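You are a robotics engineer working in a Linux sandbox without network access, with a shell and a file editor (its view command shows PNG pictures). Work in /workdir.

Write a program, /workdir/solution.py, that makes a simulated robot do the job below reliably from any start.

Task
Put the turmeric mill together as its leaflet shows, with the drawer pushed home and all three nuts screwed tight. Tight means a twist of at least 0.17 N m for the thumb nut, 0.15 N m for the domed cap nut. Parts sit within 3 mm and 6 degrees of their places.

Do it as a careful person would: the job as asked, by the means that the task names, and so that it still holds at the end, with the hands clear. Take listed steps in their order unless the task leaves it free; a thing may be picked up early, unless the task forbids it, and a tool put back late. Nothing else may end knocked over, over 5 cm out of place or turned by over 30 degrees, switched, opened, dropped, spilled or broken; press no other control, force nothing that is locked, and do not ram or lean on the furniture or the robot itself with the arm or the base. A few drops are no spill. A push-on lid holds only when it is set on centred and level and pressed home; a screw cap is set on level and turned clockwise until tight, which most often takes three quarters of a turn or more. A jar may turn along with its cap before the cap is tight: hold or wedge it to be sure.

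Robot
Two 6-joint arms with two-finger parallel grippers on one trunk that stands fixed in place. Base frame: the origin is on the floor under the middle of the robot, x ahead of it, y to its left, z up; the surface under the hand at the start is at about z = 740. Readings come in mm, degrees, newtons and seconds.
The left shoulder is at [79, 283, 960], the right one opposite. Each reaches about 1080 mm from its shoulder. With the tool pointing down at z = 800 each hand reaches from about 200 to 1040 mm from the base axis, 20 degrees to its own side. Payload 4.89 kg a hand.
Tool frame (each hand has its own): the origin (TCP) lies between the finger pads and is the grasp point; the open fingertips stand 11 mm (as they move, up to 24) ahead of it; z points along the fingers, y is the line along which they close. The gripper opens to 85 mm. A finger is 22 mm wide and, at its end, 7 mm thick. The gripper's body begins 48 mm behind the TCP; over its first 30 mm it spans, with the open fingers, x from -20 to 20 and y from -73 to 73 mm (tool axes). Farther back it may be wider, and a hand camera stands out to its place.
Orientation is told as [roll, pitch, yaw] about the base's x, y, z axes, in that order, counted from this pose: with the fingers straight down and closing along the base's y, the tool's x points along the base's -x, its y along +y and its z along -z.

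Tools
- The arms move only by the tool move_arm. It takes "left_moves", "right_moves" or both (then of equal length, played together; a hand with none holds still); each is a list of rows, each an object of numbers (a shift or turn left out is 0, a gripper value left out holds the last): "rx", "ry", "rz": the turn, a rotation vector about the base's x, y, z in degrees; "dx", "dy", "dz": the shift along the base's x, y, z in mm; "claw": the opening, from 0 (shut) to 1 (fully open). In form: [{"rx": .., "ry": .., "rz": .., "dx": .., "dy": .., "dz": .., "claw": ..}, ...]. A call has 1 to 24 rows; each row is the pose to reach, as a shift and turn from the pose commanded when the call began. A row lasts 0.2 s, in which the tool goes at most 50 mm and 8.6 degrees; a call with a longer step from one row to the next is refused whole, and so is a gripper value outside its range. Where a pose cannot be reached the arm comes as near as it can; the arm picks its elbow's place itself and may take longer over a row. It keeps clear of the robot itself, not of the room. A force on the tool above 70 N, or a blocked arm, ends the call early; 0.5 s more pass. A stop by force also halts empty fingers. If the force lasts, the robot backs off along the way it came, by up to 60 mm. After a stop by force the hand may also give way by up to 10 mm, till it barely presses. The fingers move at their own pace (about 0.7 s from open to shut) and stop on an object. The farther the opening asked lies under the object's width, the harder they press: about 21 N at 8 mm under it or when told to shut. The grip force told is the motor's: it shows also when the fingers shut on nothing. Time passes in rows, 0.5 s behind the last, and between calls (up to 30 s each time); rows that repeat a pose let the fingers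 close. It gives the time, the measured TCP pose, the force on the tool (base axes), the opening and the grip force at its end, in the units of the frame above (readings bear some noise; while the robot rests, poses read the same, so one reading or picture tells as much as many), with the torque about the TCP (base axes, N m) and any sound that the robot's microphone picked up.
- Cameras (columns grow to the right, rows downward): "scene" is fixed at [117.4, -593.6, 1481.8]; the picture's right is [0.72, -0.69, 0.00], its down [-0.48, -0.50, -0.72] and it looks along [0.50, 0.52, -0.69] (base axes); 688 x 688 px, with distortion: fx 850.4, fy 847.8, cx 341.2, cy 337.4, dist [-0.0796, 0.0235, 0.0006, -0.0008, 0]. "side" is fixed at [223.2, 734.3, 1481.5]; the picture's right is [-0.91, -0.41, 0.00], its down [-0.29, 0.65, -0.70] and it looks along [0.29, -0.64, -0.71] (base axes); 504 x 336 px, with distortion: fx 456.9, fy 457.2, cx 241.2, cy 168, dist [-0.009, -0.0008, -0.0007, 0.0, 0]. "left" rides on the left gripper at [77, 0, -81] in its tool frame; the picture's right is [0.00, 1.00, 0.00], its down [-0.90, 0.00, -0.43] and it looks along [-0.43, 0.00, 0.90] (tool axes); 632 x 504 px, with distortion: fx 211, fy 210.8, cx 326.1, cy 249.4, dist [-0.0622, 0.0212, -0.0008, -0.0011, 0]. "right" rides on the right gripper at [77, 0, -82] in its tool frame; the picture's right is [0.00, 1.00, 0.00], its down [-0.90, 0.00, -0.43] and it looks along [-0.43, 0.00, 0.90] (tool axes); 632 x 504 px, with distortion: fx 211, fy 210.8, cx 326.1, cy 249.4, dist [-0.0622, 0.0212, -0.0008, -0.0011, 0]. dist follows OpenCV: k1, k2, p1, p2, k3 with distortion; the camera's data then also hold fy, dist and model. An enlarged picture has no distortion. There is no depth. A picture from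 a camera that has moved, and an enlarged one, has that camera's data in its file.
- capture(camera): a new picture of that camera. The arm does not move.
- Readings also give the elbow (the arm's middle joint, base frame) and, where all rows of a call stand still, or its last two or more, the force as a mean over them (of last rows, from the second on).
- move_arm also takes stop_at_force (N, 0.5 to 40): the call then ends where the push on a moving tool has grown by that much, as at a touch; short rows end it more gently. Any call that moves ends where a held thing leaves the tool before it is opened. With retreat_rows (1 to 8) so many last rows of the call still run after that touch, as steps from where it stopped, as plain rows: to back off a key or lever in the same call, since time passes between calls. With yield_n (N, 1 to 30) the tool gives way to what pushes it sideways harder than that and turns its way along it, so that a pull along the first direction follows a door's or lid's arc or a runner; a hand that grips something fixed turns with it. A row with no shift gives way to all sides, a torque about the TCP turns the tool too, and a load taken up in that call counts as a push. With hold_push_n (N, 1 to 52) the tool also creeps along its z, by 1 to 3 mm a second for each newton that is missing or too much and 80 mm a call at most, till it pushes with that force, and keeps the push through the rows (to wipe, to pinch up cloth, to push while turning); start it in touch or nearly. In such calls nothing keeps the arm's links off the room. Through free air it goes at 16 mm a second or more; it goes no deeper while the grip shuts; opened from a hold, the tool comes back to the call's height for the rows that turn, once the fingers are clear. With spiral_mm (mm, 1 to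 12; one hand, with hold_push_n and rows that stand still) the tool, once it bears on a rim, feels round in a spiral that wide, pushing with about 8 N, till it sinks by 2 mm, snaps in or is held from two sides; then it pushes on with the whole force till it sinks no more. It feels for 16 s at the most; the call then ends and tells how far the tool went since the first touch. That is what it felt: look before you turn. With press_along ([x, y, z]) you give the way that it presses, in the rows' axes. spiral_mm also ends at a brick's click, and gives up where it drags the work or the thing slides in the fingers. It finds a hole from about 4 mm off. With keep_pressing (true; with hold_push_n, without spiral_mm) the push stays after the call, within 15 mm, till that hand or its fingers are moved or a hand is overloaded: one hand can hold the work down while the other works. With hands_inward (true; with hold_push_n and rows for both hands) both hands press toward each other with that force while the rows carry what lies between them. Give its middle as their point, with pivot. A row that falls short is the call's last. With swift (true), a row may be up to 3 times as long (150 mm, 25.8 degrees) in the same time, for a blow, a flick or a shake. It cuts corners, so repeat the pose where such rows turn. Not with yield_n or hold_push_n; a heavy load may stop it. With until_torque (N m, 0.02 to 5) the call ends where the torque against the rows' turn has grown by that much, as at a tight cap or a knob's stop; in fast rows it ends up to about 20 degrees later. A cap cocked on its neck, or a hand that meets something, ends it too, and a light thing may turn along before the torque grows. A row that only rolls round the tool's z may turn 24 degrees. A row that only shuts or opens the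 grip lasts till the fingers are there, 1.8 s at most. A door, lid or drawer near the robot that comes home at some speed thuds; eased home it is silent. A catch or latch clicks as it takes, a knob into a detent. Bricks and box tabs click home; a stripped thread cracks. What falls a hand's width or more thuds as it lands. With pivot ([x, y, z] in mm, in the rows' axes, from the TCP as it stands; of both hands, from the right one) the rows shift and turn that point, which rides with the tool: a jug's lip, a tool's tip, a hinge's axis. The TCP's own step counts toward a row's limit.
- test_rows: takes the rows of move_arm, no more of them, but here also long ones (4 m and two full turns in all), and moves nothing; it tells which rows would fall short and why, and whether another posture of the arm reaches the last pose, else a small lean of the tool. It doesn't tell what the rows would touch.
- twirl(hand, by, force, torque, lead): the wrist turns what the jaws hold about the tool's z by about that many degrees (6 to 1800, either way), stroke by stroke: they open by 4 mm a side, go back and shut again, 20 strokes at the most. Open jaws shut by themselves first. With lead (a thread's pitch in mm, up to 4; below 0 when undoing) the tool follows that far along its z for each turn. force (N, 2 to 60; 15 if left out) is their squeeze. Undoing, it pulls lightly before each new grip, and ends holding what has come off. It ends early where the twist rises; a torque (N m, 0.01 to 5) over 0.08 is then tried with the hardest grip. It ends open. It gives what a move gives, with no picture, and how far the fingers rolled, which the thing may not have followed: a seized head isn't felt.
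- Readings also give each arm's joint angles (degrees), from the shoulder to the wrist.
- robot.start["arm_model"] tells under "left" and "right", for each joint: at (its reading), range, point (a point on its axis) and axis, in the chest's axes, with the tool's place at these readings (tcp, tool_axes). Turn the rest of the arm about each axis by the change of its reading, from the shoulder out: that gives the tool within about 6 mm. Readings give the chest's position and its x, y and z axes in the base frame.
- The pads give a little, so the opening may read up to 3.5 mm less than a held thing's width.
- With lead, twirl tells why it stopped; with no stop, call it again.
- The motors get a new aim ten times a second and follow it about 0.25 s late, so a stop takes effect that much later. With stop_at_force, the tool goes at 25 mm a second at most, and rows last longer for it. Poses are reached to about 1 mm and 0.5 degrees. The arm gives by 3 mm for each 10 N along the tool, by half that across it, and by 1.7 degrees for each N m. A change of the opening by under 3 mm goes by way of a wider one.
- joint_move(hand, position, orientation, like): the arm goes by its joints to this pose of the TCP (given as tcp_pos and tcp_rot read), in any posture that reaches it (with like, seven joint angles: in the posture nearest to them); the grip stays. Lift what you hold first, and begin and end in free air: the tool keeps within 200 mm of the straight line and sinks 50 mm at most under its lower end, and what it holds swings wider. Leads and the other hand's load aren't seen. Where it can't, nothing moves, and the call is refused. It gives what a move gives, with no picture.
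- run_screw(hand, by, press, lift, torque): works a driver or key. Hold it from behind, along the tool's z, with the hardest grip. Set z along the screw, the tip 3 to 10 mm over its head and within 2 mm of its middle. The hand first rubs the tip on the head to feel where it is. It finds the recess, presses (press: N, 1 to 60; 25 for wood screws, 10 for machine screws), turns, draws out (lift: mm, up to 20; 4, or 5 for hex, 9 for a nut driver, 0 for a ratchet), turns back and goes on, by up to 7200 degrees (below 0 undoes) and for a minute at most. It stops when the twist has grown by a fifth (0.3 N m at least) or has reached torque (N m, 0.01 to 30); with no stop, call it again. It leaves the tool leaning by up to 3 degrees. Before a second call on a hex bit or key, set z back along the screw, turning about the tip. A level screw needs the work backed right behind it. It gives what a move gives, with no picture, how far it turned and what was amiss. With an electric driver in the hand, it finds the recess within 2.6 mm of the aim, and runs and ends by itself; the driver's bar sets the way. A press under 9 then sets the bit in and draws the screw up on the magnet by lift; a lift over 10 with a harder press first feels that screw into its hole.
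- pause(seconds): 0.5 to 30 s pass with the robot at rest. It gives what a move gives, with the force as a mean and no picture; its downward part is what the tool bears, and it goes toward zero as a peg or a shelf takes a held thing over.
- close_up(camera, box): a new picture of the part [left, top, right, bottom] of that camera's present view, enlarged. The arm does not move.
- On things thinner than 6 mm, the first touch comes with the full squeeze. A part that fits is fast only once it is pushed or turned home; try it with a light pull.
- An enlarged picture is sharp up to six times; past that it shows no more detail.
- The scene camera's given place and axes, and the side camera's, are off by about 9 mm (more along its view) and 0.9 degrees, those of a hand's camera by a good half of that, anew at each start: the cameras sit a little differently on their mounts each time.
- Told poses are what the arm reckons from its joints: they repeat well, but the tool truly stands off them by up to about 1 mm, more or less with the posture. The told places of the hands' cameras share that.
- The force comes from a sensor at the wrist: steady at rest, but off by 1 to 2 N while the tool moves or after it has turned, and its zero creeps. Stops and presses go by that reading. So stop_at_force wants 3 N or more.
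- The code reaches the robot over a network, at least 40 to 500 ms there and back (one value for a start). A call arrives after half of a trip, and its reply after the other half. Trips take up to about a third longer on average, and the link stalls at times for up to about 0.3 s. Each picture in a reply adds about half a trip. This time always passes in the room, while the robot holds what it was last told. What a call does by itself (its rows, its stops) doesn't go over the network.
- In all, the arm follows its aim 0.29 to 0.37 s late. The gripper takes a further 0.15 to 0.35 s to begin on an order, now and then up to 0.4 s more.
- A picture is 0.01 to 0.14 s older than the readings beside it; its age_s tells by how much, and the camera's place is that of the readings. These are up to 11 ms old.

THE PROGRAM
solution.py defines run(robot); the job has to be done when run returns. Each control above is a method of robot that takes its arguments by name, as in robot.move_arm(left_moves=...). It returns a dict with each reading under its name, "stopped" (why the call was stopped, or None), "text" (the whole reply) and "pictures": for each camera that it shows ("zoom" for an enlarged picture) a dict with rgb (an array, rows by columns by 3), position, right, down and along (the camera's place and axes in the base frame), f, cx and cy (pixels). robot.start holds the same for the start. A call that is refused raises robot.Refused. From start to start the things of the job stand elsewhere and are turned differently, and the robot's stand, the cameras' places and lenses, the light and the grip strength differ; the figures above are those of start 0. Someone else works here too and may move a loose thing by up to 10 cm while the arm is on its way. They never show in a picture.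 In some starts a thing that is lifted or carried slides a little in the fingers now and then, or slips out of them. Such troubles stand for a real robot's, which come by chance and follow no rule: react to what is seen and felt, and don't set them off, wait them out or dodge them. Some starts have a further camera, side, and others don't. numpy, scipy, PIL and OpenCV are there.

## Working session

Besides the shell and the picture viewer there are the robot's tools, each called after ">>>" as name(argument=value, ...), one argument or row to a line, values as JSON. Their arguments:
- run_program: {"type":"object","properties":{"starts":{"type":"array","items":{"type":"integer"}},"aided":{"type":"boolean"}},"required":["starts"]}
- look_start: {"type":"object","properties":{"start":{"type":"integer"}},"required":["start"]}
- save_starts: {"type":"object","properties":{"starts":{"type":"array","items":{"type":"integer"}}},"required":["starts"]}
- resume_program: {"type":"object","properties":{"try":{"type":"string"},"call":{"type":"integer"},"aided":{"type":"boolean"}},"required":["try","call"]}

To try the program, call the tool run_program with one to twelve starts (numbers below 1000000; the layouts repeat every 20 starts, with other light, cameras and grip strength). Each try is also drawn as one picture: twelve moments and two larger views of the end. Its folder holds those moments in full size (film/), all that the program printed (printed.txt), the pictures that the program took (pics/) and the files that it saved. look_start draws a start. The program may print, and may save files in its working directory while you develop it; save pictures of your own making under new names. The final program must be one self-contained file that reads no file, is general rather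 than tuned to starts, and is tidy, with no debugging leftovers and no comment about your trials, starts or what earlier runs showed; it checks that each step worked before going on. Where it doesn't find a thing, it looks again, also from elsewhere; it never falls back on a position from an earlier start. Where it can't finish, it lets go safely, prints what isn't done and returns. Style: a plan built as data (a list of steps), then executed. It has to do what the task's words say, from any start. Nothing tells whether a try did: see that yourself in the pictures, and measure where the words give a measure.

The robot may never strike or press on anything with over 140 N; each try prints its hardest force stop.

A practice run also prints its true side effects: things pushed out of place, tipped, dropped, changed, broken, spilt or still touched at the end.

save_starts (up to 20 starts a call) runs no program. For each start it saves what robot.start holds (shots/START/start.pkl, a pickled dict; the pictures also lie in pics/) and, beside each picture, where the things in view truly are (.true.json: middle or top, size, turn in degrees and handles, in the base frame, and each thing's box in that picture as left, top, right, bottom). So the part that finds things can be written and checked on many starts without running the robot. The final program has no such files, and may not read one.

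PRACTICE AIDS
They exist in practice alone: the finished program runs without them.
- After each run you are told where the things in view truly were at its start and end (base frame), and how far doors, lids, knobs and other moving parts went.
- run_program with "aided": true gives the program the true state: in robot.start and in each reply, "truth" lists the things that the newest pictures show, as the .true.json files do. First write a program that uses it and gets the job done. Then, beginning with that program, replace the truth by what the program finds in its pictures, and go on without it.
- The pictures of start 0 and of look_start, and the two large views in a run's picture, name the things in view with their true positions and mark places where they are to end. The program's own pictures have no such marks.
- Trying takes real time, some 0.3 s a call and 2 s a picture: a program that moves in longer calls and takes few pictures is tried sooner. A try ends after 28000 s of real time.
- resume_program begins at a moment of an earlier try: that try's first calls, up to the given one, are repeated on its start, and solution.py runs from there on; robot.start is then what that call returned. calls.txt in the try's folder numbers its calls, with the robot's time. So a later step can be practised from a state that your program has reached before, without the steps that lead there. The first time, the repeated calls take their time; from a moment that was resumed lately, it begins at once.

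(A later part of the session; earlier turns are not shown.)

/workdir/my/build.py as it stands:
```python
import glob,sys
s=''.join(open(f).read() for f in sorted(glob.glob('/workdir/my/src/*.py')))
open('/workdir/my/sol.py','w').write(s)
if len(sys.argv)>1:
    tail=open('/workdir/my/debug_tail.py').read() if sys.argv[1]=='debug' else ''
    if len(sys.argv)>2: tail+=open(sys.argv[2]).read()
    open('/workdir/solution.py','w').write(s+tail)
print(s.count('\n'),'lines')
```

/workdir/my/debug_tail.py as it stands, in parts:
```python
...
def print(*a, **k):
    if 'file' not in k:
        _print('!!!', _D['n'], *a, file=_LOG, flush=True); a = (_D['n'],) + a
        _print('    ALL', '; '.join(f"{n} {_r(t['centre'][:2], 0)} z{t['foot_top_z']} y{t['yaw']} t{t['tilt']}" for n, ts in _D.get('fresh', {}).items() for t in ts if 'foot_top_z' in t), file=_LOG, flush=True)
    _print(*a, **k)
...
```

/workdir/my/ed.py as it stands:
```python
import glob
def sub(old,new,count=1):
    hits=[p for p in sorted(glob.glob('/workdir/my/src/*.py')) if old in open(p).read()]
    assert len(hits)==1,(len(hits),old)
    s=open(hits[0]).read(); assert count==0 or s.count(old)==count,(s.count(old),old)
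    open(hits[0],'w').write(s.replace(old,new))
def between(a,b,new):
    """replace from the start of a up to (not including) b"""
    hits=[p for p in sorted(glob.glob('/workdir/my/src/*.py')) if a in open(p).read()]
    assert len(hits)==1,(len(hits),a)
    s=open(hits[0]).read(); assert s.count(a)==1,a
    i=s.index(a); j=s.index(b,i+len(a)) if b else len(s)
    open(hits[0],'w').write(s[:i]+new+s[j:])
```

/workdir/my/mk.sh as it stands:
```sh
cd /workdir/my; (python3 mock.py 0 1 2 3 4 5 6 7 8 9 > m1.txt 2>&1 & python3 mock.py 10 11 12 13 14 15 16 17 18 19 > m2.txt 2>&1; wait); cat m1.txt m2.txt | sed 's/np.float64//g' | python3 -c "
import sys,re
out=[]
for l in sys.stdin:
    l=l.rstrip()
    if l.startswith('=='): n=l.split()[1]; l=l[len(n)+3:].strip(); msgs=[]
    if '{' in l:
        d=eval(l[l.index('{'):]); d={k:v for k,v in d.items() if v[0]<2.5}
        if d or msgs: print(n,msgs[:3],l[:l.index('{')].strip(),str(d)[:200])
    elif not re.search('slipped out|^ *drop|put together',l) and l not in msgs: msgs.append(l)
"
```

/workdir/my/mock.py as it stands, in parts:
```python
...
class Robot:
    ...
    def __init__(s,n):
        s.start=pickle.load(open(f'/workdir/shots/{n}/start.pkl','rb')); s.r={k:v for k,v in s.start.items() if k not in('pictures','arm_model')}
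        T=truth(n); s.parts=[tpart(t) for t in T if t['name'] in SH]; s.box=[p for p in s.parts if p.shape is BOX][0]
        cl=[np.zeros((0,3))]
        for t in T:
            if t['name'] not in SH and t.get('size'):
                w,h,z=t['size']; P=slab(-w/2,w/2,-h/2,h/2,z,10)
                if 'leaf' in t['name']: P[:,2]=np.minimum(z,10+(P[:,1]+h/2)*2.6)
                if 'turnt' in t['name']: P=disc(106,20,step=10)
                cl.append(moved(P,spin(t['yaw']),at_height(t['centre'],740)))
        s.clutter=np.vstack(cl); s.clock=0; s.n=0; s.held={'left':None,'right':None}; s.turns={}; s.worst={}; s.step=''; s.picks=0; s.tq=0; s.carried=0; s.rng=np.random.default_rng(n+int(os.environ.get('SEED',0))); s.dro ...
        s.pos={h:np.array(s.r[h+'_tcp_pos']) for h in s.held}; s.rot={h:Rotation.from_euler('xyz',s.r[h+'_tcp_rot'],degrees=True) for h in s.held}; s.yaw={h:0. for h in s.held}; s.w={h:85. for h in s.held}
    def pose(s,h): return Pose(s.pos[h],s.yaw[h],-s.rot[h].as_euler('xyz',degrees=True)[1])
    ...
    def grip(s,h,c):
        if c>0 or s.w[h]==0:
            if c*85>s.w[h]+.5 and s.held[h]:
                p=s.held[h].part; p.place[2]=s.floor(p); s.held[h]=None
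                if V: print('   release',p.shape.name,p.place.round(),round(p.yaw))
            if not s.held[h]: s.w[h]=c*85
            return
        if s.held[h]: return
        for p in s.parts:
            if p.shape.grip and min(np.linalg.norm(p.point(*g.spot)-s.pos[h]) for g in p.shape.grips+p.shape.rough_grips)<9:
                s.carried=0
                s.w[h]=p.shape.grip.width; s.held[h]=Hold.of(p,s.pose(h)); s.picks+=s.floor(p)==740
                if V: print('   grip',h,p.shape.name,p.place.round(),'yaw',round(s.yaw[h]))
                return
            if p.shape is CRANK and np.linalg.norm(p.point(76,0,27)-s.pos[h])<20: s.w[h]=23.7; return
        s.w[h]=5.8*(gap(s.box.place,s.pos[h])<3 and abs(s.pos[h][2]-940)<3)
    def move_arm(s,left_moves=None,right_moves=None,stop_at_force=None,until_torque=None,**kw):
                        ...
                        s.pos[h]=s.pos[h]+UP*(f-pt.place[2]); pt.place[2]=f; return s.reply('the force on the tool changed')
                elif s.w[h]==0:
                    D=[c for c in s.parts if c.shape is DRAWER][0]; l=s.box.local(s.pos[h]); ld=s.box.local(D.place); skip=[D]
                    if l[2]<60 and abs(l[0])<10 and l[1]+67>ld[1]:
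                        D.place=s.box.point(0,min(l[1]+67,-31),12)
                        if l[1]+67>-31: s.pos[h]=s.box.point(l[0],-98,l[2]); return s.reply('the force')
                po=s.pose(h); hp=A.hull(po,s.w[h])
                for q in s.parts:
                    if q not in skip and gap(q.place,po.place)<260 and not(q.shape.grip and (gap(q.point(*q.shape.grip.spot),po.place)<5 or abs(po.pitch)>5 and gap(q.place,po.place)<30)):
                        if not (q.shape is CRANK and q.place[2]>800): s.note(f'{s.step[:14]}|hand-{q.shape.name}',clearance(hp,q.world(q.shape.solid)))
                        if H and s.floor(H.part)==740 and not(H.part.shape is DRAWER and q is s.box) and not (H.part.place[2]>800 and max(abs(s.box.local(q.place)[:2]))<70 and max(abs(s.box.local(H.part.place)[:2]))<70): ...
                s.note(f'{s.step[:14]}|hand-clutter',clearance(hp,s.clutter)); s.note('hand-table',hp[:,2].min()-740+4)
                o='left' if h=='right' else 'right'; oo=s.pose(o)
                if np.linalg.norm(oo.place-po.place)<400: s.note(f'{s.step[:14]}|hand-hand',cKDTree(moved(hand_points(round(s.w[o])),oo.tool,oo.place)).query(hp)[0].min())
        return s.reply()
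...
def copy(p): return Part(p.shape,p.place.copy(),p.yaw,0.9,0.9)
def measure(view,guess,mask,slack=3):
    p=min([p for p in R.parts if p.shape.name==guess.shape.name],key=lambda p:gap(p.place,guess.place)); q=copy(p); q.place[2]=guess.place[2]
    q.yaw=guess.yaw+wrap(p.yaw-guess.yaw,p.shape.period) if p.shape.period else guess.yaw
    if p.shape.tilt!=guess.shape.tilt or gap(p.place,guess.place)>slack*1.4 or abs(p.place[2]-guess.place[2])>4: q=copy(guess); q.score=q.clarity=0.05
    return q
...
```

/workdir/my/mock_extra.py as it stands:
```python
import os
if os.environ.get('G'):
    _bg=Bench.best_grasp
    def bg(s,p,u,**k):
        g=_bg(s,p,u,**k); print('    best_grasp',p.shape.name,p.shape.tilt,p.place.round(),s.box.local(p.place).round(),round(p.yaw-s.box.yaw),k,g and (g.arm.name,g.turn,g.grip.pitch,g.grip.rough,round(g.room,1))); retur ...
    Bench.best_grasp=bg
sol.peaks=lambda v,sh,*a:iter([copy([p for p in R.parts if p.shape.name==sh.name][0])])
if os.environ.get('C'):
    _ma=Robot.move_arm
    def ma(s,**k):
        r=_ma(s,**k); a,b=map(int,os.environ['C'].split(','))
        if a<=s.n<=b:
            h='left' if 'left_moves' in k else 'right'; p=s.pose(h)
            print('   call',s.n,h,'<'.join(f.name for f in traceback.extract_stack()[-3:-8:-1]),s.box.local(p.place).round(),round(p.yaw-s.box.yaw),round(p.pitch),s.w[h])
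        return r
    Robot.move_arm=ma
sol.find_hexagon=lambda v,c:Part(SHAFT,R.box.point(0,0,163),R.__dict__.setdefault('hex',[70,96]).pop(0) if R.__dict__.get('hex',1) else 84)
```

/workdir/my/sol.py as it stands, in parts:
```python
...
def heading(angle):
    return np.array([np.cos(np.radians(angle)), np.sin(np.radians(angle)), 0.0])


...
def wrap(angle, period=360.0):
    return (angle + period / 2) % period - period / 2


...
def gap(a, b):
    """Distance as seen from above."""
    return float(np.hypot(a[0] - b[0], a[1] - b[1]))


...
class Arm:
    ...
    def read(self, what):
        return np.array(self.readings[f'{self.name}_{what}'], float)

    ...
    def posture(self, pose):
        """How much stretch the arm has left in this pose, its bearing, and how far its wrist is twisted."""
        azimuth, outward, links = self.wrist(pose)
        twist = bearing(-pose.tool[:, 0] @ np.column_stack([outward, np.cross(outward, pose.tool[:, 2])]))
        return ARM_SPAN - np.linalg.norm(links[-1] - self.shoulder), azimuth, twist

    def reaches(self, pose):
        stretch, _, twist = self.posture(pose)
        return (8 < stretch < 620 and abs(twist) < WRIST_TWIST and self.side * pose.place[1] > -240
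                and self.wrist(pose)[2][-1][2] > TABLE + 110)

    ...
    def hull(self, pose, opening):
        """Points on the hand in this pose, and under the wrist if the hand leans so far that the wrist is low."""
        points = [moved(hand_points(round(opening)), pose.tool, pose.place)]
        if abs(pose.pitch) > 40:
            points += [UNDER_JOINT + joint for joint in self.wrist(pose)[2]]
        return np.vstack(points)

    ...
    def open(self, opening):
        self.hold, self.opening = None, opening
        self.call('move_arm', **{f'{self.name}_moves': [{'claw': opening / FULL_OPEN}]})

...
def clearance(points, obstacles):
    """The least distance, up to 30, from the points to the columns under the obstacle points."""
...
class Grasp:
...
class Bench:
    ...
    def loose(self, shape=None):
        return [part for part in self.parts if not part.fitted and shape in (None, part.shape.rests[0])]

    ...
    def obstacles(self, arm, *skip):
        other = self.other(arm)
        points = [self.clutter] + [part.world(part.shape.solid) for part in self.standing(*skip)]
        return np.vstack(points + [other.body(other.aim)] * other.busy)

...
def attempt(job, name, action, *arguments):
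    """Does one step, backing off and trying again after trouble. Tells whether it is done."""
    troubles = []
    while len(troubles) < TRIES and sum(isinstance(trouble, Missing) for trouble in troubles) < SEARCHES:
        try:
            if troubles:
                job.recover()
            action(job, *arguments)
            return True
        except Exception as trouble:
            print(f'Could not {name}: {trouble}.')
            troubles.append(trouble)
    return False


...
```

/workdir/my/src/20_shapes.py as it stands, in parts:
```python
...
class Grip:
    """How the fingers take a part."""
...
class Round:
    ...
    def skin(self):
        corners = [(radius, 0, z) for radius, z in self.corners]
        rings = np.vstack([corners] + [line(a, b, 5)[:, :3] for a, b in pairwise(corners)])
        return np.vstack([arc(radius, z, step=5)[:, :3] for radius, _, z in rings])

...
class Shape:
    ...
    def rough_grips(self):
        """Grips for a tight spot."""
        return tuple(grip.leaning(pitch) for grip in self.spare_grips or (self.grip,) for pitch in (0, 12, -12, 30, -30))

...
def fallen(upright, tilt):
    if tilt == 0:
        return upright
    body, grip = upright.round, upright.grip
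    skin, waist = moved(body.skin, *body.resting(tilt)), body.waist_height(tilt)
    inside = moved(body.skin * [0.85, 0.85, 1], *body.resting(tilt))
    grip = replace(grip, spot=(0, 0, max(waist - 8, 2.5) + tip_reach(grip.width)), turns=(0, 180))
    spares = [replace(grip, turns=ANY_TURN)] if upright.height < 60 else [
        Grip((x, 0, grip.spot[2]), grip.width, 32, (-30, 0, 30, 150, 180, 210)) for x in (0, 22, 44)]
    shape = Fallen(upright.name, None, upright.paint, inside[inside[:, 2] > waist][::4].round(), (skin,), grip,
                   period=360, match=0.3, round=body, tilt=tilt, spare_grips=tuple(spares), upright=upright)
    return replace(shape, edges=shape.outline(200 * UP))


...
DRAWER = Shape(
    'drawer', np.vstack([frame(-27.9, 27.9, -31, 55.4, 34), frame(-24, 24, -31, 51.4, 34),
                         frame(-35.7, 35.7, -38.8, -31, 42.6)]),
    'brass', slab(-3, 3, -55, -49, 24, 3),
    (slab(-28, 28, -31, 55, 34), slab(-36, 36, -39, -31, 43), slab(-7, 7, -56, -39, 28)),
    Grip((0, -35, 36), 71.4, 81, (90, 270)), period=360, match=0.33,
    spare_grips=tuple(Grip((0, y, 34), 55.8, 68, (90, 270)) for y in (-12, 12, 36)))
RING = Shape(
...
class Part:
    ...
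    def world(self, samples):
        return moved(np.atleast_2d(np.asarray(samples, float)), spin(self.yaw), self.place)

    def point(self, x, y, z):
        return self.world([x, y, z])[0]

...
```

```bash
cd /workdir/my; python3 - <<'EOF'
s=open('mock.py').read()
s=s.replace("def measure(view,guess,mask,slack=3):","def measure(view,guess,mask,slack=3,hand=None):")
s=s.replace("""            if p.shape.grip and min(np.linalg.norm(p.point(*g.spot)-s.pos[h]) for g in p.shape.grips+p.shape.rough_grips)<9:
                s.carried=0
                s.w[h]=p.shape.grip.width;""","""            G=p.shape.grip and [g for g in p.shape.grips+p.shape.rough_grips if np.linalg.norm(p.point(*g.spot)-s.pos[h])<9 and (min(abs(wrap(s.yaw[h]-p.yaw-t)) for t in g.turns)<8 or not p.shape.period)]
            if G:
                s.carried=0
                s.w[h]=G[0].width;""")
s=s.replace("""        s.pos={h:np.array""","""        for pt in s.parts*('MOVE' in os.environ):
            if pt is s.box or s.rng.random()>float(os.environ['MOVE']): continue
            ob=np.vstack([s.clutter]+[q.world(q.shape.solid) for q in s.parts if q is not pt]); p0=pt.place
            for k in range(50):
                pt.place=p0+heading(s.rng.uniform(0,360))*s.rng.uniform(30,100)
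                if clearance(pt.world(pt.shape.solid*[1,1,0]),ob)>4 and pt.place[0]>250: break
                pt.place=p0
        s.pos={h:np.array""")
s=s.replace("and (gap(q.point(*q.shape.grip.spot),po.place)<5 or","and (min(gap(q.point(*g.spot),po.place) for g in q.shape.grips+q.shape.rough_grips)<5 or")
open('mock.py','w').write(s)
EOF
time bash mk.sh; echo MOVE; time MOVE=1 SEED=100 bash mk.sh
```

```text
0 ['Could not find the parts: need at least one array to concatenate.', 'Not done: find the parts; slide the drawer in; push the drawer home; set the ring burr in; stand the burr shaft in it; set the hopper on its studs; screw the first thumb nut tight; screw the second thumb nut tight; put the lid on; put the collar on; put the crank on; screw the cap nut tight; point the crank as the leaflet shows.'] clock 77 calls 53 picks 0 cpu 0 {}
1 ['Could not find the parts: need at least one array to concatenate.', 'Not done: find the parts; slide the drawer in; push the drawer home; set the ring burr in; stand the burr shaft in it; set the hopper on its studs; screw the first thumb nut tight; screw the second thumb nut tight; put the lid on; put the collar on; put the crank on; screw the cap nut tight; point the crank as the leaflet shows.'] clock 77 calls 53 picks 0 cpu 0 {}
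2 ['Could not find the parts: need at least one array to concatenate.', 'Not done: find the parts; slide the drawer in; push the drawer home; set the ring burr in; stand the burr shaft in it; set the hopper on its studs; screw the first thumb nut tight; screw the second thumb nut tight; put the lid on; put the collar on; put the crank on; screw the cap nut tight; point the crank as the leaflet shows.'] clock 78 calls 53 picks 0 cpu 0 {}
3 ['Could not find the parts: need at least one array to concatenate.', 'Not done: find the parts; slide the drawer in; push the drawer home; set the ring burr in; stand the burr shaft in it; set the hopper on its studs; screw the first thumb nut tight; screw the second thumb nut tight; put the lid on; put the collar on; put the crank on; screw the cap nut tight; point the crank as the leaflet shows.'] clock 76 calls 53 picks 0 cpu 0 {}
4 ['Could not find the parts: need at least one array to concatenate.', 'Not done: find the parts; slide the drawer in; push the drawer home; set the ring burr in; stand the burr shaft in it; set the hopper on its studs; screw the first thumb nut tight; screw the second thumb nut tight; put the lid on; put the collar on; put the crank on; screw the cap nut tight; point the crank as the leaflet shows.'] clock 78 calls 53 picks 0 cpu 0 {}
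5 ['Could not find the parts: need at least one array to concatenate.', 'Not done: find the parts; slide the drawer in; push the drawer home; set the ring burr in; stand the burr shaft in it; set the hopper on its studs; screw the first thumb nut tight; screw the second thumb nut tight; put the lid on; put the collar on; put the crank on; screw the cap nut tight; point the crank as the leaflet shows.'] clock 77 calls 53 picks 0 cpu 0 {}
6 ['Could not find the parts: need at least one array to concatenate.', 'Not done: find the parts; slide the drawer in; push the drawer home; set the ring burr in; stand the burr shaft in it; set the hopper on its studs; screw the first thumb nut tight; screw the second thumb nut tight; put the lid on; put the collar on; put the crank on; screw the cap nut tight; point the crank as the leaflet shows.'] clock 76 calls 53 picks 0 cpu 0 {}
7 ['Could not find the parts: need at least one array to concatenate.', 'Not done: find the parts; slide the drawer in; push the drawer home; set the ring burr in; stand the burr shaft in it; set the hopper on its studs; screw the first thumb nut tight; screw the second thumb nut tight; put the lid on; put the collar on; put the crank on; screw the cap nut tight; point the crank as the leaflet shows.'] clock 76 calls 53 picks 0 cpu 0 {}
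8 ['Could not find the parts: need at least one array to concatenate.', 'Not done: find the parts; slide the drawer in; push the drawer home; set the ring burr in; stand the burr shaft in it; set the hopper on its studs; screw the first thumb nut tight; screw the second thumb nut tight; put the lid on; put the collar on; put the crank on; screw the cap nut tight; point the crank as the leaflet shows.'] clock 77 calls 53 picks 0 cpu 0 {}
9 ['Could not find the parts: need at least one array to concatenate.', 'Not done: find the parts; slide the drawer in; push the drawer home; set the ring burr in; stand the burr shaft in it; set the hopper on its studs; screw the first thumb nut tight; screw the second thumb nut tight; put the lid on; put the collar on; put the crank on; screw the cap nut tight; point the crank as the leaflet shows.'] clock 76 calls 53 picks 0 cpu 0 {}
10 ['Could not find the parts: need at least one array to concatenate.', 'Not done: find the parts; slide the drawer in; push the drawer home; set the ring burr in; stand the burr shaft in it; set the hopper on its studs; screw the first thumb nut tight; screw the second thumb nut tight; put the lid on; put the collar on; put the crank on; screw the cap nut tight; point the crank as the leaflet shows.'] clock 83 calls 56 picks 0 cpu 0 {}
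11 ['Could not find the parts: need at least one array to concatenate.', 'Not done: find the parts; slide the drawer in; push the drawer home; set the ring burr in; stand the burr shaft in it; set the hopper on its studs; screw the first thumb nut tight; screw the second thumb nut tight; put the lid on; put the collar on; put the crank on; screw the cap nut tight; point the crank as the leaflet shows.'] clock 77 calls 53 picks 0 cpu 0 {}
12 ['Could not find the parts: need at least one array to concatenate.', 'Not done: find the parts; slide the drawer in; push the drawer home; set the ring burr in; stand the burr shaft in it; set the hopper on its studs; screw the first thumb nut tight; screw the second thumb nut tight; put the lid on; put the collar on; put the crank on; screw the cap nut tight; point the crank as the leaflet shows.'] clock 76 calls 53 picks 0 cpu 0 {}
13 ['Could not find the parts: need at least one array to concatenate.', 'Not done: find the parts; slide the drawer in; push the drawer home; set the ring burr in; stand the burr shaft in it; set the hopper on its studs; screw the first thumb nut tight; screw the second thumb nut tight; put the lid on; put the collar on; put the crank on; screw the cap nut tight; point the crank as the leaflet shows.'] clock 85 calls 56 picks 0 cpu 0 {}
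14 ['Could not find the parts: need at least one array to concatenate.', 'Not done: find the parts; slide the drawer in; push the drawer home; set the ring burr in; stand the burr shaft in it; set the hopper on its studs; screw the first thumb nut tight; screw the second thumb nut tight; put the lid on; put the collar on; put the crank on; screw the cap nut tight; point the crank as the leaflet shows.'] clock 75 calls 53 picks 0 cpu 0 {}
15 ['Could not find the parts: need at least one array to concatenate.', 'Not done: find the parts; slide the drawer in; push the drawer home; set the ring burr in; stand the burr shaft in it; set the hopper on its studs; screw the first thumb nut tight; screw the second thumb nut tight; put the lid on; put the collar on; put the crank on; screw the cap nut tight; point the crank as the leaflet shows.'] clock 89 calls 60 picks 0 cpu 1 {}
16 ['Could not find the parts: need at least one array to concatenate.', 'Not done: find the parts; slide the drawer in; push the drawer home; set the ring burr in; stand the burr shaft in it; set the hopper on its studs; screw the first thumb nut tight; screw the second thumb nut tight; put the lid on; put the collar on; put the crank on; screw the cap nut tight; point the crank as the leaflet shows.'] clock 75 calls 53 picks 0 cpu 0 {}
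17 ['Could not find the parts: need at least one array to concatenate.', 'Not done: find the parts; slide the drawer in; push the drawer home; set the ring burr in; stand the burr shaft in it; set the hopper on its studs; screw the first thumb nut tight; screw the second thumb nut tight; put the lid on; put the collar on; put the crank on; screw the cap nut tight; point the crank as the leaflet shows.'] clock 78 calls 53 picks 0 cpu 0 {}
18 ['Could not find the parts: need at least one array to concatenate.', 'Not done: find the parts; slide the drawer in; push the drawer home; set the ring burr in; stand the burr shaft in it; set the hopper on its studs; screw the first thumb nut tight; screw the second thumb nut tight; put the lid on; put the collar on; put the crank on; screw the cap nut tight; point the crank as the leaflet shows.'] clock 77 calls 53 picks 0 cpu 0 {}
19 ['Could not find the parts: need at least one array to concatenate.', 'Not done: find the parts; slide the drawer in; push the drawer home; set the ring burr in; stand the burr shaft in it; set the hopper on its studs; screw the first thumb nut tight; screw the second thumb nut tight; put the lid on; put the collar on; put the crank on; screw the cap nut tight; point the crank as the leaflet shows.'] clock 77 calls 53 picks 0 cpu 0 {}
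MOVE
0 ['Could not find the parts: need at least one array to concatenate.', 'Not done: find the parts; slide the drawer in; push the drawer home; set the ring burr in; stand the burr shaft in it; set the hopper on its studs; screw the first thumb nut tight; screw the second thumb nut tight; put the lid on; put the collar on; put the crank on; screw the cap nut tight; point the crank as the leaflet shows.'] clock 77 calls 53 picks 0 cpu 0 {}
1 ['Could not find the parts: need at least one array to concatenate.', 'Not done: find the parts; slide the drawer in; push the drawer home; set the ring burr in; stand the burr shaft in it; set the hopper on its studs; screw the first thumb nut tight; screw the second thumb nut tight; put the lid on; put the collar on; put the crank on; screw the cap nut tight; point the crank as the leaflet shows.'] clock 77 calls 53 picks 0 cpu 0 {}
2 ['Could not find the parts: need at least one array to concatenate.', 'Not done: find the parts; slide the drawer in; push the drawer home; set the ring burr in; stand the burr shaft in it; set the hopper on its studs; screw the first thumb nut tight; screw the second thumb nut tight; put the lid on; put the collar on; put the crank on; screw the cap nut tight; point the crank as the leaflet shows.'] clock 78 calls 53 picks 0 cpu 0 {}
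3 ['Could not find the parts: need at least one array to concatenate.', 'Not done: find the parts; slide the drawer in; push the drawer home; set the ring burr in; stand the burr shaft in it; set the hopper on its studs; screw the first thumb nut tight; screw the second thumb nut tight; put the lid on; put the collar on; put the crank on; screw the cap nut tight; point the crank as the leaflet shows.'] clock 76 calls 53 picks 0 cpu 0 {}
4 ['Could not find the parts: need at least one array to concatenate.', 'Not done: find the parts; slide the drawer in; push the drawer home; set the ring burr in; stand the burr shaft in it; set the hopper on its studs; screw the first thumb nut tight; screw the second thumb nut tight; put the lid on; put the collar on; put the crank on; screw the cap nut tight; point the crank as the leaflet shows.'] clock 78 calls 53 picks 0 cpu 0 {}
5 ['Could not find the parts: need at least one array to concatenate.', 'Not done: find the parts; slide the drawer in; push the drawer home; set the ring burr in; stand the burr shaft in it; set the hopper on its studs; screw the first thumb nut tight; screw the second thumb nut tight; put the lid on; put the collar on; put the crank on; screw the cap nut tight; point the crank as the leaflet shows.'] clock 77 calls 53 picks 0 cpu 0 {}
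6 ['Could not find the parts: need at least one array to concatenate.', 'Not done: find the parts; slide the drawer in; push the drawer home; set the ring burr in; stand the burr shaft in it; set the hopper on its studs; screw the first thumb nut tight; screw the second thumb nut tight; put the lid on; put the collar on; put the crank on; screw the cap nut tight; point the crank as the leaflet shows.'] clock 76 calls 53 picks 0 cpu 0 {}
7 ['Could not find the parts: need at least one array to concatenate.', 'Not done: find the parts; slide the drawer in; push the drawer home; set the ring burr in; stand the burr shaft in it; set the hopper on its studs; screw the first thumb nut tight; screw the second thumb nut tight; put the lid on; put the collar on; put the crank on; screw the cap nut tight; point the crank as the leaflet shows.'] clock 76 calls 53 picks 0 cpu 0 {}
8 ['Could not find the parts: need at least one array to concatenate.', 'Not done: find the parts; slide the drawer in; push the drawer home; set the ring burr in; stand the burr shaft in it; set the hopper on its studs; screw the first thumb nut tight; screw the second thumb nut tight; put the lid on; put the collar on; put the crank on; screw the cap nut tight; point the crank as the leaflet shows.'] clock 77 calls 53 picks 0 cpu 0 {}
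9 ['Could not find the parts: need at least one array to concatenate.', 'Not done: find the parts; slide the drawer in; push the drawer home; set the ring burr in; stand the burr shaft in it; set the hopper on its studs; screw the first thumb nut tight; screw the second thumb nut tight; put the lid on; put the collar on; put the crank on; screw the cap nut tight; point the crank as the leaflet shows.'] clock 76 calls 53 picks 0 cpu 0 {}
10 ['Could not find the parts: need at least one array to concatenate.', 'Not done: find the parts; slide the drawer in; push the drawer home; set the ring burr in; stand the burr shaft in it; set the hopper on its studs; screw the first thumb nut tight; screw the second thumb nut tight; put the lid on; put the collar on; put the crank on; screw the cap nut tight; point the crank as the leaflet shows.'] clock 83 calls 56 picks 0 cpu 0 {}
11 ['Could not find the parts: need at least one array to concatenate.', 'Not done: find the parts; slide the drawer in; push the drawer home; set the ring burr in; stand the burr shaft in it; set the hopper on its studs; screw the first thumb nut tight; screw the second thumb nut tight; put the lid on; put the collar on; put the crank on; screw the cap nut tight; point the crank as the leaflet shows.'] clock 77 calls 53 picks 0 cpu 0 {}
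12 ['Could not find the parts: need at least one array to concatenate.', 'Not done: find the parts; slide the drawer in; push the drawer home; set the ring burr in; stand the burr shaft in it; set the hopper on its studs; screw the first thumb nut tight; screw the second thumb nut tight; put the lid on; put the collar on; put the crank on; screw the cap nut tight; point the crank as the leaflet shows.'] clock 76 calls 53 picks 0 cpu 0 {}
13 ['Could not find the parts: need at least one array to concatenate.', 'Not done: find the parts; slide the drawer in; push the drawer home; set the ring burr in; stand the burr shaft in it; set the hopper on its studs; screw the first thumb nut tight; screw the second thumb nut tight; put the lid on; put the collar on; put the crank on; screw the cap nut tight; point the crank as the leaflet shows.'] clock 85 calls 56 picks 0 cpu 0 {}
14 ['Could not find the parts: need at least one array to concatenate.', 'Not done: find the parts; slide the drawer in; push the drawer home; set the ring burr in; stand the burr shaft in it; set the hopper on its studs; screw the first thumb nut tight; screw the second thumb nut tight; put the lid on; put the collar on; put the crank on; screw the cap nut tight; point the crank as the leaflet shows.'] clock 75 calls 53 picks 0 cpu 0 {}
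15 ['Could not find the parts: need at least one array to concatenate.', 'Not done: find the parts; slide the drawer in; push the drawer home; set the ring burr in; stand the burr shaft in it; set the hopper on its studs; screw the first thumb nut tight; screw the second thumb nut tight; put the lid on; put the collar on; put the crank on; screw the cap nut tight; point the crank as the leaflet shows.'] clock 89 calls 60 picks 0 cpu 0 {}
16 ['Could not find the parts: need at least one array to concatenate.', 'Not done: find the parts; slide the drawer in; push the drawer home; set the ring burr in; stand the burr shaft in it; set the hopper on its studs; screw the first thumb nut tight; screw the second thumb nut tight; put the lid on; put the collar on; put the crank on; screw the cap nut tight; point the crank as the leaflet shows.'] clock 75 calls 53 picks 0 cpu 0 {}
17 ['Could not find the parts: need at least one array to concatenate.', 'Not done: find the parts; slide the drawer in; push the drawer home; set the ring burr in; stand the burr shaft in it; set the hopper on its studs; screw the first thumb nut tight; screw the second thumb nut tight; put the lid on; put the collar on; put the crank on; screw the cap nut tight; point the crank as the leaflet shows.'] clock 78 calls 53 picks 0 cpu 0 {}
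18 ['Could not find the parts: need at least one array to concatenate.', 'Not done: find the parts; slide the drawer in; push the drawer home; set the ring burr in; stand the burr shaft in it; set the hopper on its studs; screw the first thumb nut tight; screw the second thumb nut tight; put the lid on; put the collar on; put the crank on; screw the cap nut tight; point the crank as the leaflet shows.'] clock 77 calls 53 picks 0 cpu 0 {}
19 ['Could not find the parts: need at least one array to concatenate.', 'Not done: find the parts; slide the drawer in; push the drawer home; set the ring burr in; stand the burr shaft in it; set the hopper on its studs; screw the first thumb nut tight; screw the second thumb nut tight; put the lid on; put the collar on; put the crank on; screw the cap nut tight; point the crank as the leaflet shows.'] clock 77 calls 53 picks 0 cpu 0 {}
real	0m5.362s
user	0m9.838s
sys	0m0.230s

real	0m4.764s
user	0m9.081s
sys	0m0.181s
```

```bash
cd /workdir/my; sed -i "s/print(n,msgs\[:3\],/print(n,[m[:70] for m in msgs[:3]],/; s/^\"$/\" | head -14/" mk.sh; cat > dbg.py <<'EOF'
import sys,re
src=open('sol.py').read().replace("            print(f'Could not {name}: {trouble}.')","            import traceback; traceback.print_exc(); raise SystemExit")
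open('sol.py','w').write(src)
EOF
python3 dbg.py; python3 mock.py 0 2>&1 | tail -12 | cut -c1-160; python3 build.py
```

```text
    return float(self.solid[:, 2].max())
                 ^^^^^^^^^^
    val = self.func(instance)
  File "/workdir/my/sol.py", line 216, in solid
    return np.vstack(self.blocks)
           ~~~~~~~~~^^^^^^^^^^^^^
    return _nx.concatenate(arrs, 0, dtype=dtype, casting=casting)
           ~~~~~~~~~~~~~~~^^^^^^^^^^^^^^^^^^^^^^^^^^^^^^^^^^^^^^^
ValueError: need at least one array to concatenate
== 0 
1993 lines
```

```bash
cd /workdir/my; python3 - <<'EOF'
from ed import *
sub("if upright.height < 60 else [","if skin[:, 0].max() < 60 else [")
EOF
python3 build.py; time bash mk.sh; echo MOVE; time MOVE=1 SEED=100 bash mk.sh
```

```text
1993 lines
MOVE
16 ['Could not slide the drawer in: the drawer is out of reach.', 'Not done: slide the drawer in; push the drawer home; set the ring burr'] clock 86 calls 50 picks 2 cpu 1 {}
19 [] clock 741 calls 382 picks 11 cpu 13 {'screw the seco|hand-box': (2.1, 167)}
real	1m42.606s
user	3m13.018s
sys	0m2.973s

real	1m34.987s
user	3m1.695s
sys	0m4.577s
```

```bash
cd /workdir/my; MOVE=1 SEED=100 python3 mock.py -v 16 2>&1 | head -24 | cut -c1-170
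```

```text
== 16 find the box: 16s cpu 0.1 call 10
calibrate the cameras: 23s cpu 0.1 call 22
find the front of the box: 3s cpu 0.0 call 24
find the parts: 0s cpu 0.1 call 24
   grip left thumb nut [444. 128. 740.] yaw -13
   release thumb nut [370. 159. 740.] 97
   grip left ring burr [745. 270. 740.] yaw -12
   release ring burr [730. 339. 740.] 18
Could not slide the drawer in: the drawer is out of reach.
Could not slide the drawer in: the drawer is out of reach.
Could not slide the drawer in: the drawer is out of reach.
slide the drawer in: 40s cpu 1.0 call 47
take the hands clear: 5s cpu 0.0 call 50
Not done: slide the drawer in; push the drawer home; set the ring burr in; stand the burr shaft in it; set the hopper on its studs; screw the first thumb nut tight; screw
   clock 86 calls 50 picks 2 cpu 1 {}
```

```bash
cd /workdir/my; cat > t25.py <<'EOF'
import sys; sys.argv=['mock.py','16']
exec(open('mock.py').read())
d=JOB.loose(DRAWER)[0]; print('drawer',d.place.round(),round(d.yaw),'box',JOB.box.place.round(),round(JOB.box.yaw))
for arm in JOB.arms:
    for g in DRAWER.grips+DRAWER.rough_grips[::5]:
        for turn in g.turns:
            p=Grasp(0,0,arm,d,g,turn).pose()
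            print(arm.name,g.spot[1],turn,round(p.yaw),np.round(arm.posture(p)),arm.reaches(p),round(clearance(arm.hull(p,g.opening),JOB.obstacles(arm,d)),1))
EOF
MOVE=1 SEED=100 python3 t25.py 2>&1 | tail -17 | cut -c1-150
```

```text
drawer [611. 254. 740.] 87 box [619. 119. 740.] -101
left -35 90 -183 [ 319.   -3. -180.] False 0.7
left -35 270 -3 [319.  -3.   0.] True 0.7
left -12 90 -183 [ 342.   -3. -180.] False 0.3
left -12 270 -3 [342.  -3.   0.] True 0.3
left 12 90 -183 [ 366.   -3. -180.] False 0.4
left 12 270 -3 [366.  -3.   0.] True 0.4
left 36 90 -183 [ 390.   -3. -180.] False 0.3
left 36 270 -3 [390.  -3.   0.] True 0.3
right -35 90 177 [ 33.  40. 137.] False 0.7
right -35 270 -3 [ 33.  40. -43.] False 0.7
right -12 90 177 [ 47.  41. 136.] False 0.3
right -12 270 -3 [ 47.  41. -44.] False 0.3
right 12 90 177 [ 62.  42. 135.] False 0.4
right 12 270 -3 [ 62.  42. -45.] False 0.4
right 36 90 177 [ 75.  44. 133.] False 0.3
right 36 270 -3 [ 75.  44. -47.] False 0.3
```

```bash
cd /workdir/my; python3 - <<'EOF'
from ed import *
sub("spare_grips=tuple(Grip((0, y, 34), 55.8, 68, (90, 270)) for y in (-12, 12, 36)))",
    "spare_grips=(*(Grip((0, y, 34), 55.8, 68, (90, 270)) for y in (0, 36)), Grip((0, -35, 55), 8, 26, (0, 180))))")
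EOF
python3 build.py; MOVE=1 SEED=100 python3 mock.py 16 2>&1 | cut -c1-200; for s in 200 300 400; do echo MOVE $s; MOVE=1 SEED=$s bash mk.sh; done
```

```text
1993 lines
== 16 The mill is put together.
   clock 750 calls 389 picks 12 cpu 9 {'screw the firs|hand-hopper': (3.5, 173), 'screw the seco|hand-hopper': (3.5, 248), 'put the crank |hand-collar': (3.8, 312)}
MOVE 200
3 [] clock 766 calls 402 picks 13 cpu 12 {'slide the draw|hand-box': (0.9, 43)}
MOVE 300
1 [] clock 762 calls 400 picks 13 cpu 10 {'slide the draw|hand-box': (2.3, 29)}
11 [] clock 729 calls 379 picks 11 cpu 10 {'screw the seco|hand-box': (2.1, 165)}
MOVE 400
```

```bash
cd /workdir; ls; ls my my/src; wc -l my/src/*.py
```

```text
my
pics
runs
shots
solution.py
start0
my:
a.jpg
b.jpg
build.py
c.jpg
cal0.pkl
cal0.py
cal1.py
cal2.py
cal3.pkl
cal3.py
col.py
crankdata.py
d.jpg
data.py
dbg.py
debug_tail.py
e1.py
e2.py
ed.py
geo.py
held.py
hexdata.py
lay.py
layouts.png
lg.sh
m1.txt
m2.txt
mk.sh
mkresume.py
mock.py
mock_extra.py
mont.py
mount0.pkl
o1
o2
p1.pkl
p2.pkl
probe2.py
probe_lib.py
rd.py
rest.pkl
rest_data.py
scenes0.jpg
scenes12.jpg
scenes18.jpg
scenes6.jpg
show.py
sol.py
src
src_run017
src_run019
src_run020
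src_run023
st.py
strokes.py
t1.py
t10.py
t11.py
t12.py
t13.py
t14.py
t15.py
t16.py
t17.py
t18.py
t19.py
t2.py
t20.py
t21.py
t22.py
t23.py
t24.py
t25.py
t3.py
t4.py
t5.py
t6.py
t7.py
t8.py
t9.py
truth.txt
vis0.py
x_cycle.py
x_hex.py
x_resume.py
x_stop.py

my/src:
10_head.py
20_shapes.py
30_vision.py
40_arm.py
50_bench.py
60_job.py
70_plan.py
   92 my/src/10_head.py
  348 my/src/20_shapes.py
  388 my/src/30_vision.py
  284 my/src/40_arm.py
  385 my/src/50_bench.py
  445 my/src/60_job.py
   51 my/src/70_plan.py
 1993 total
```

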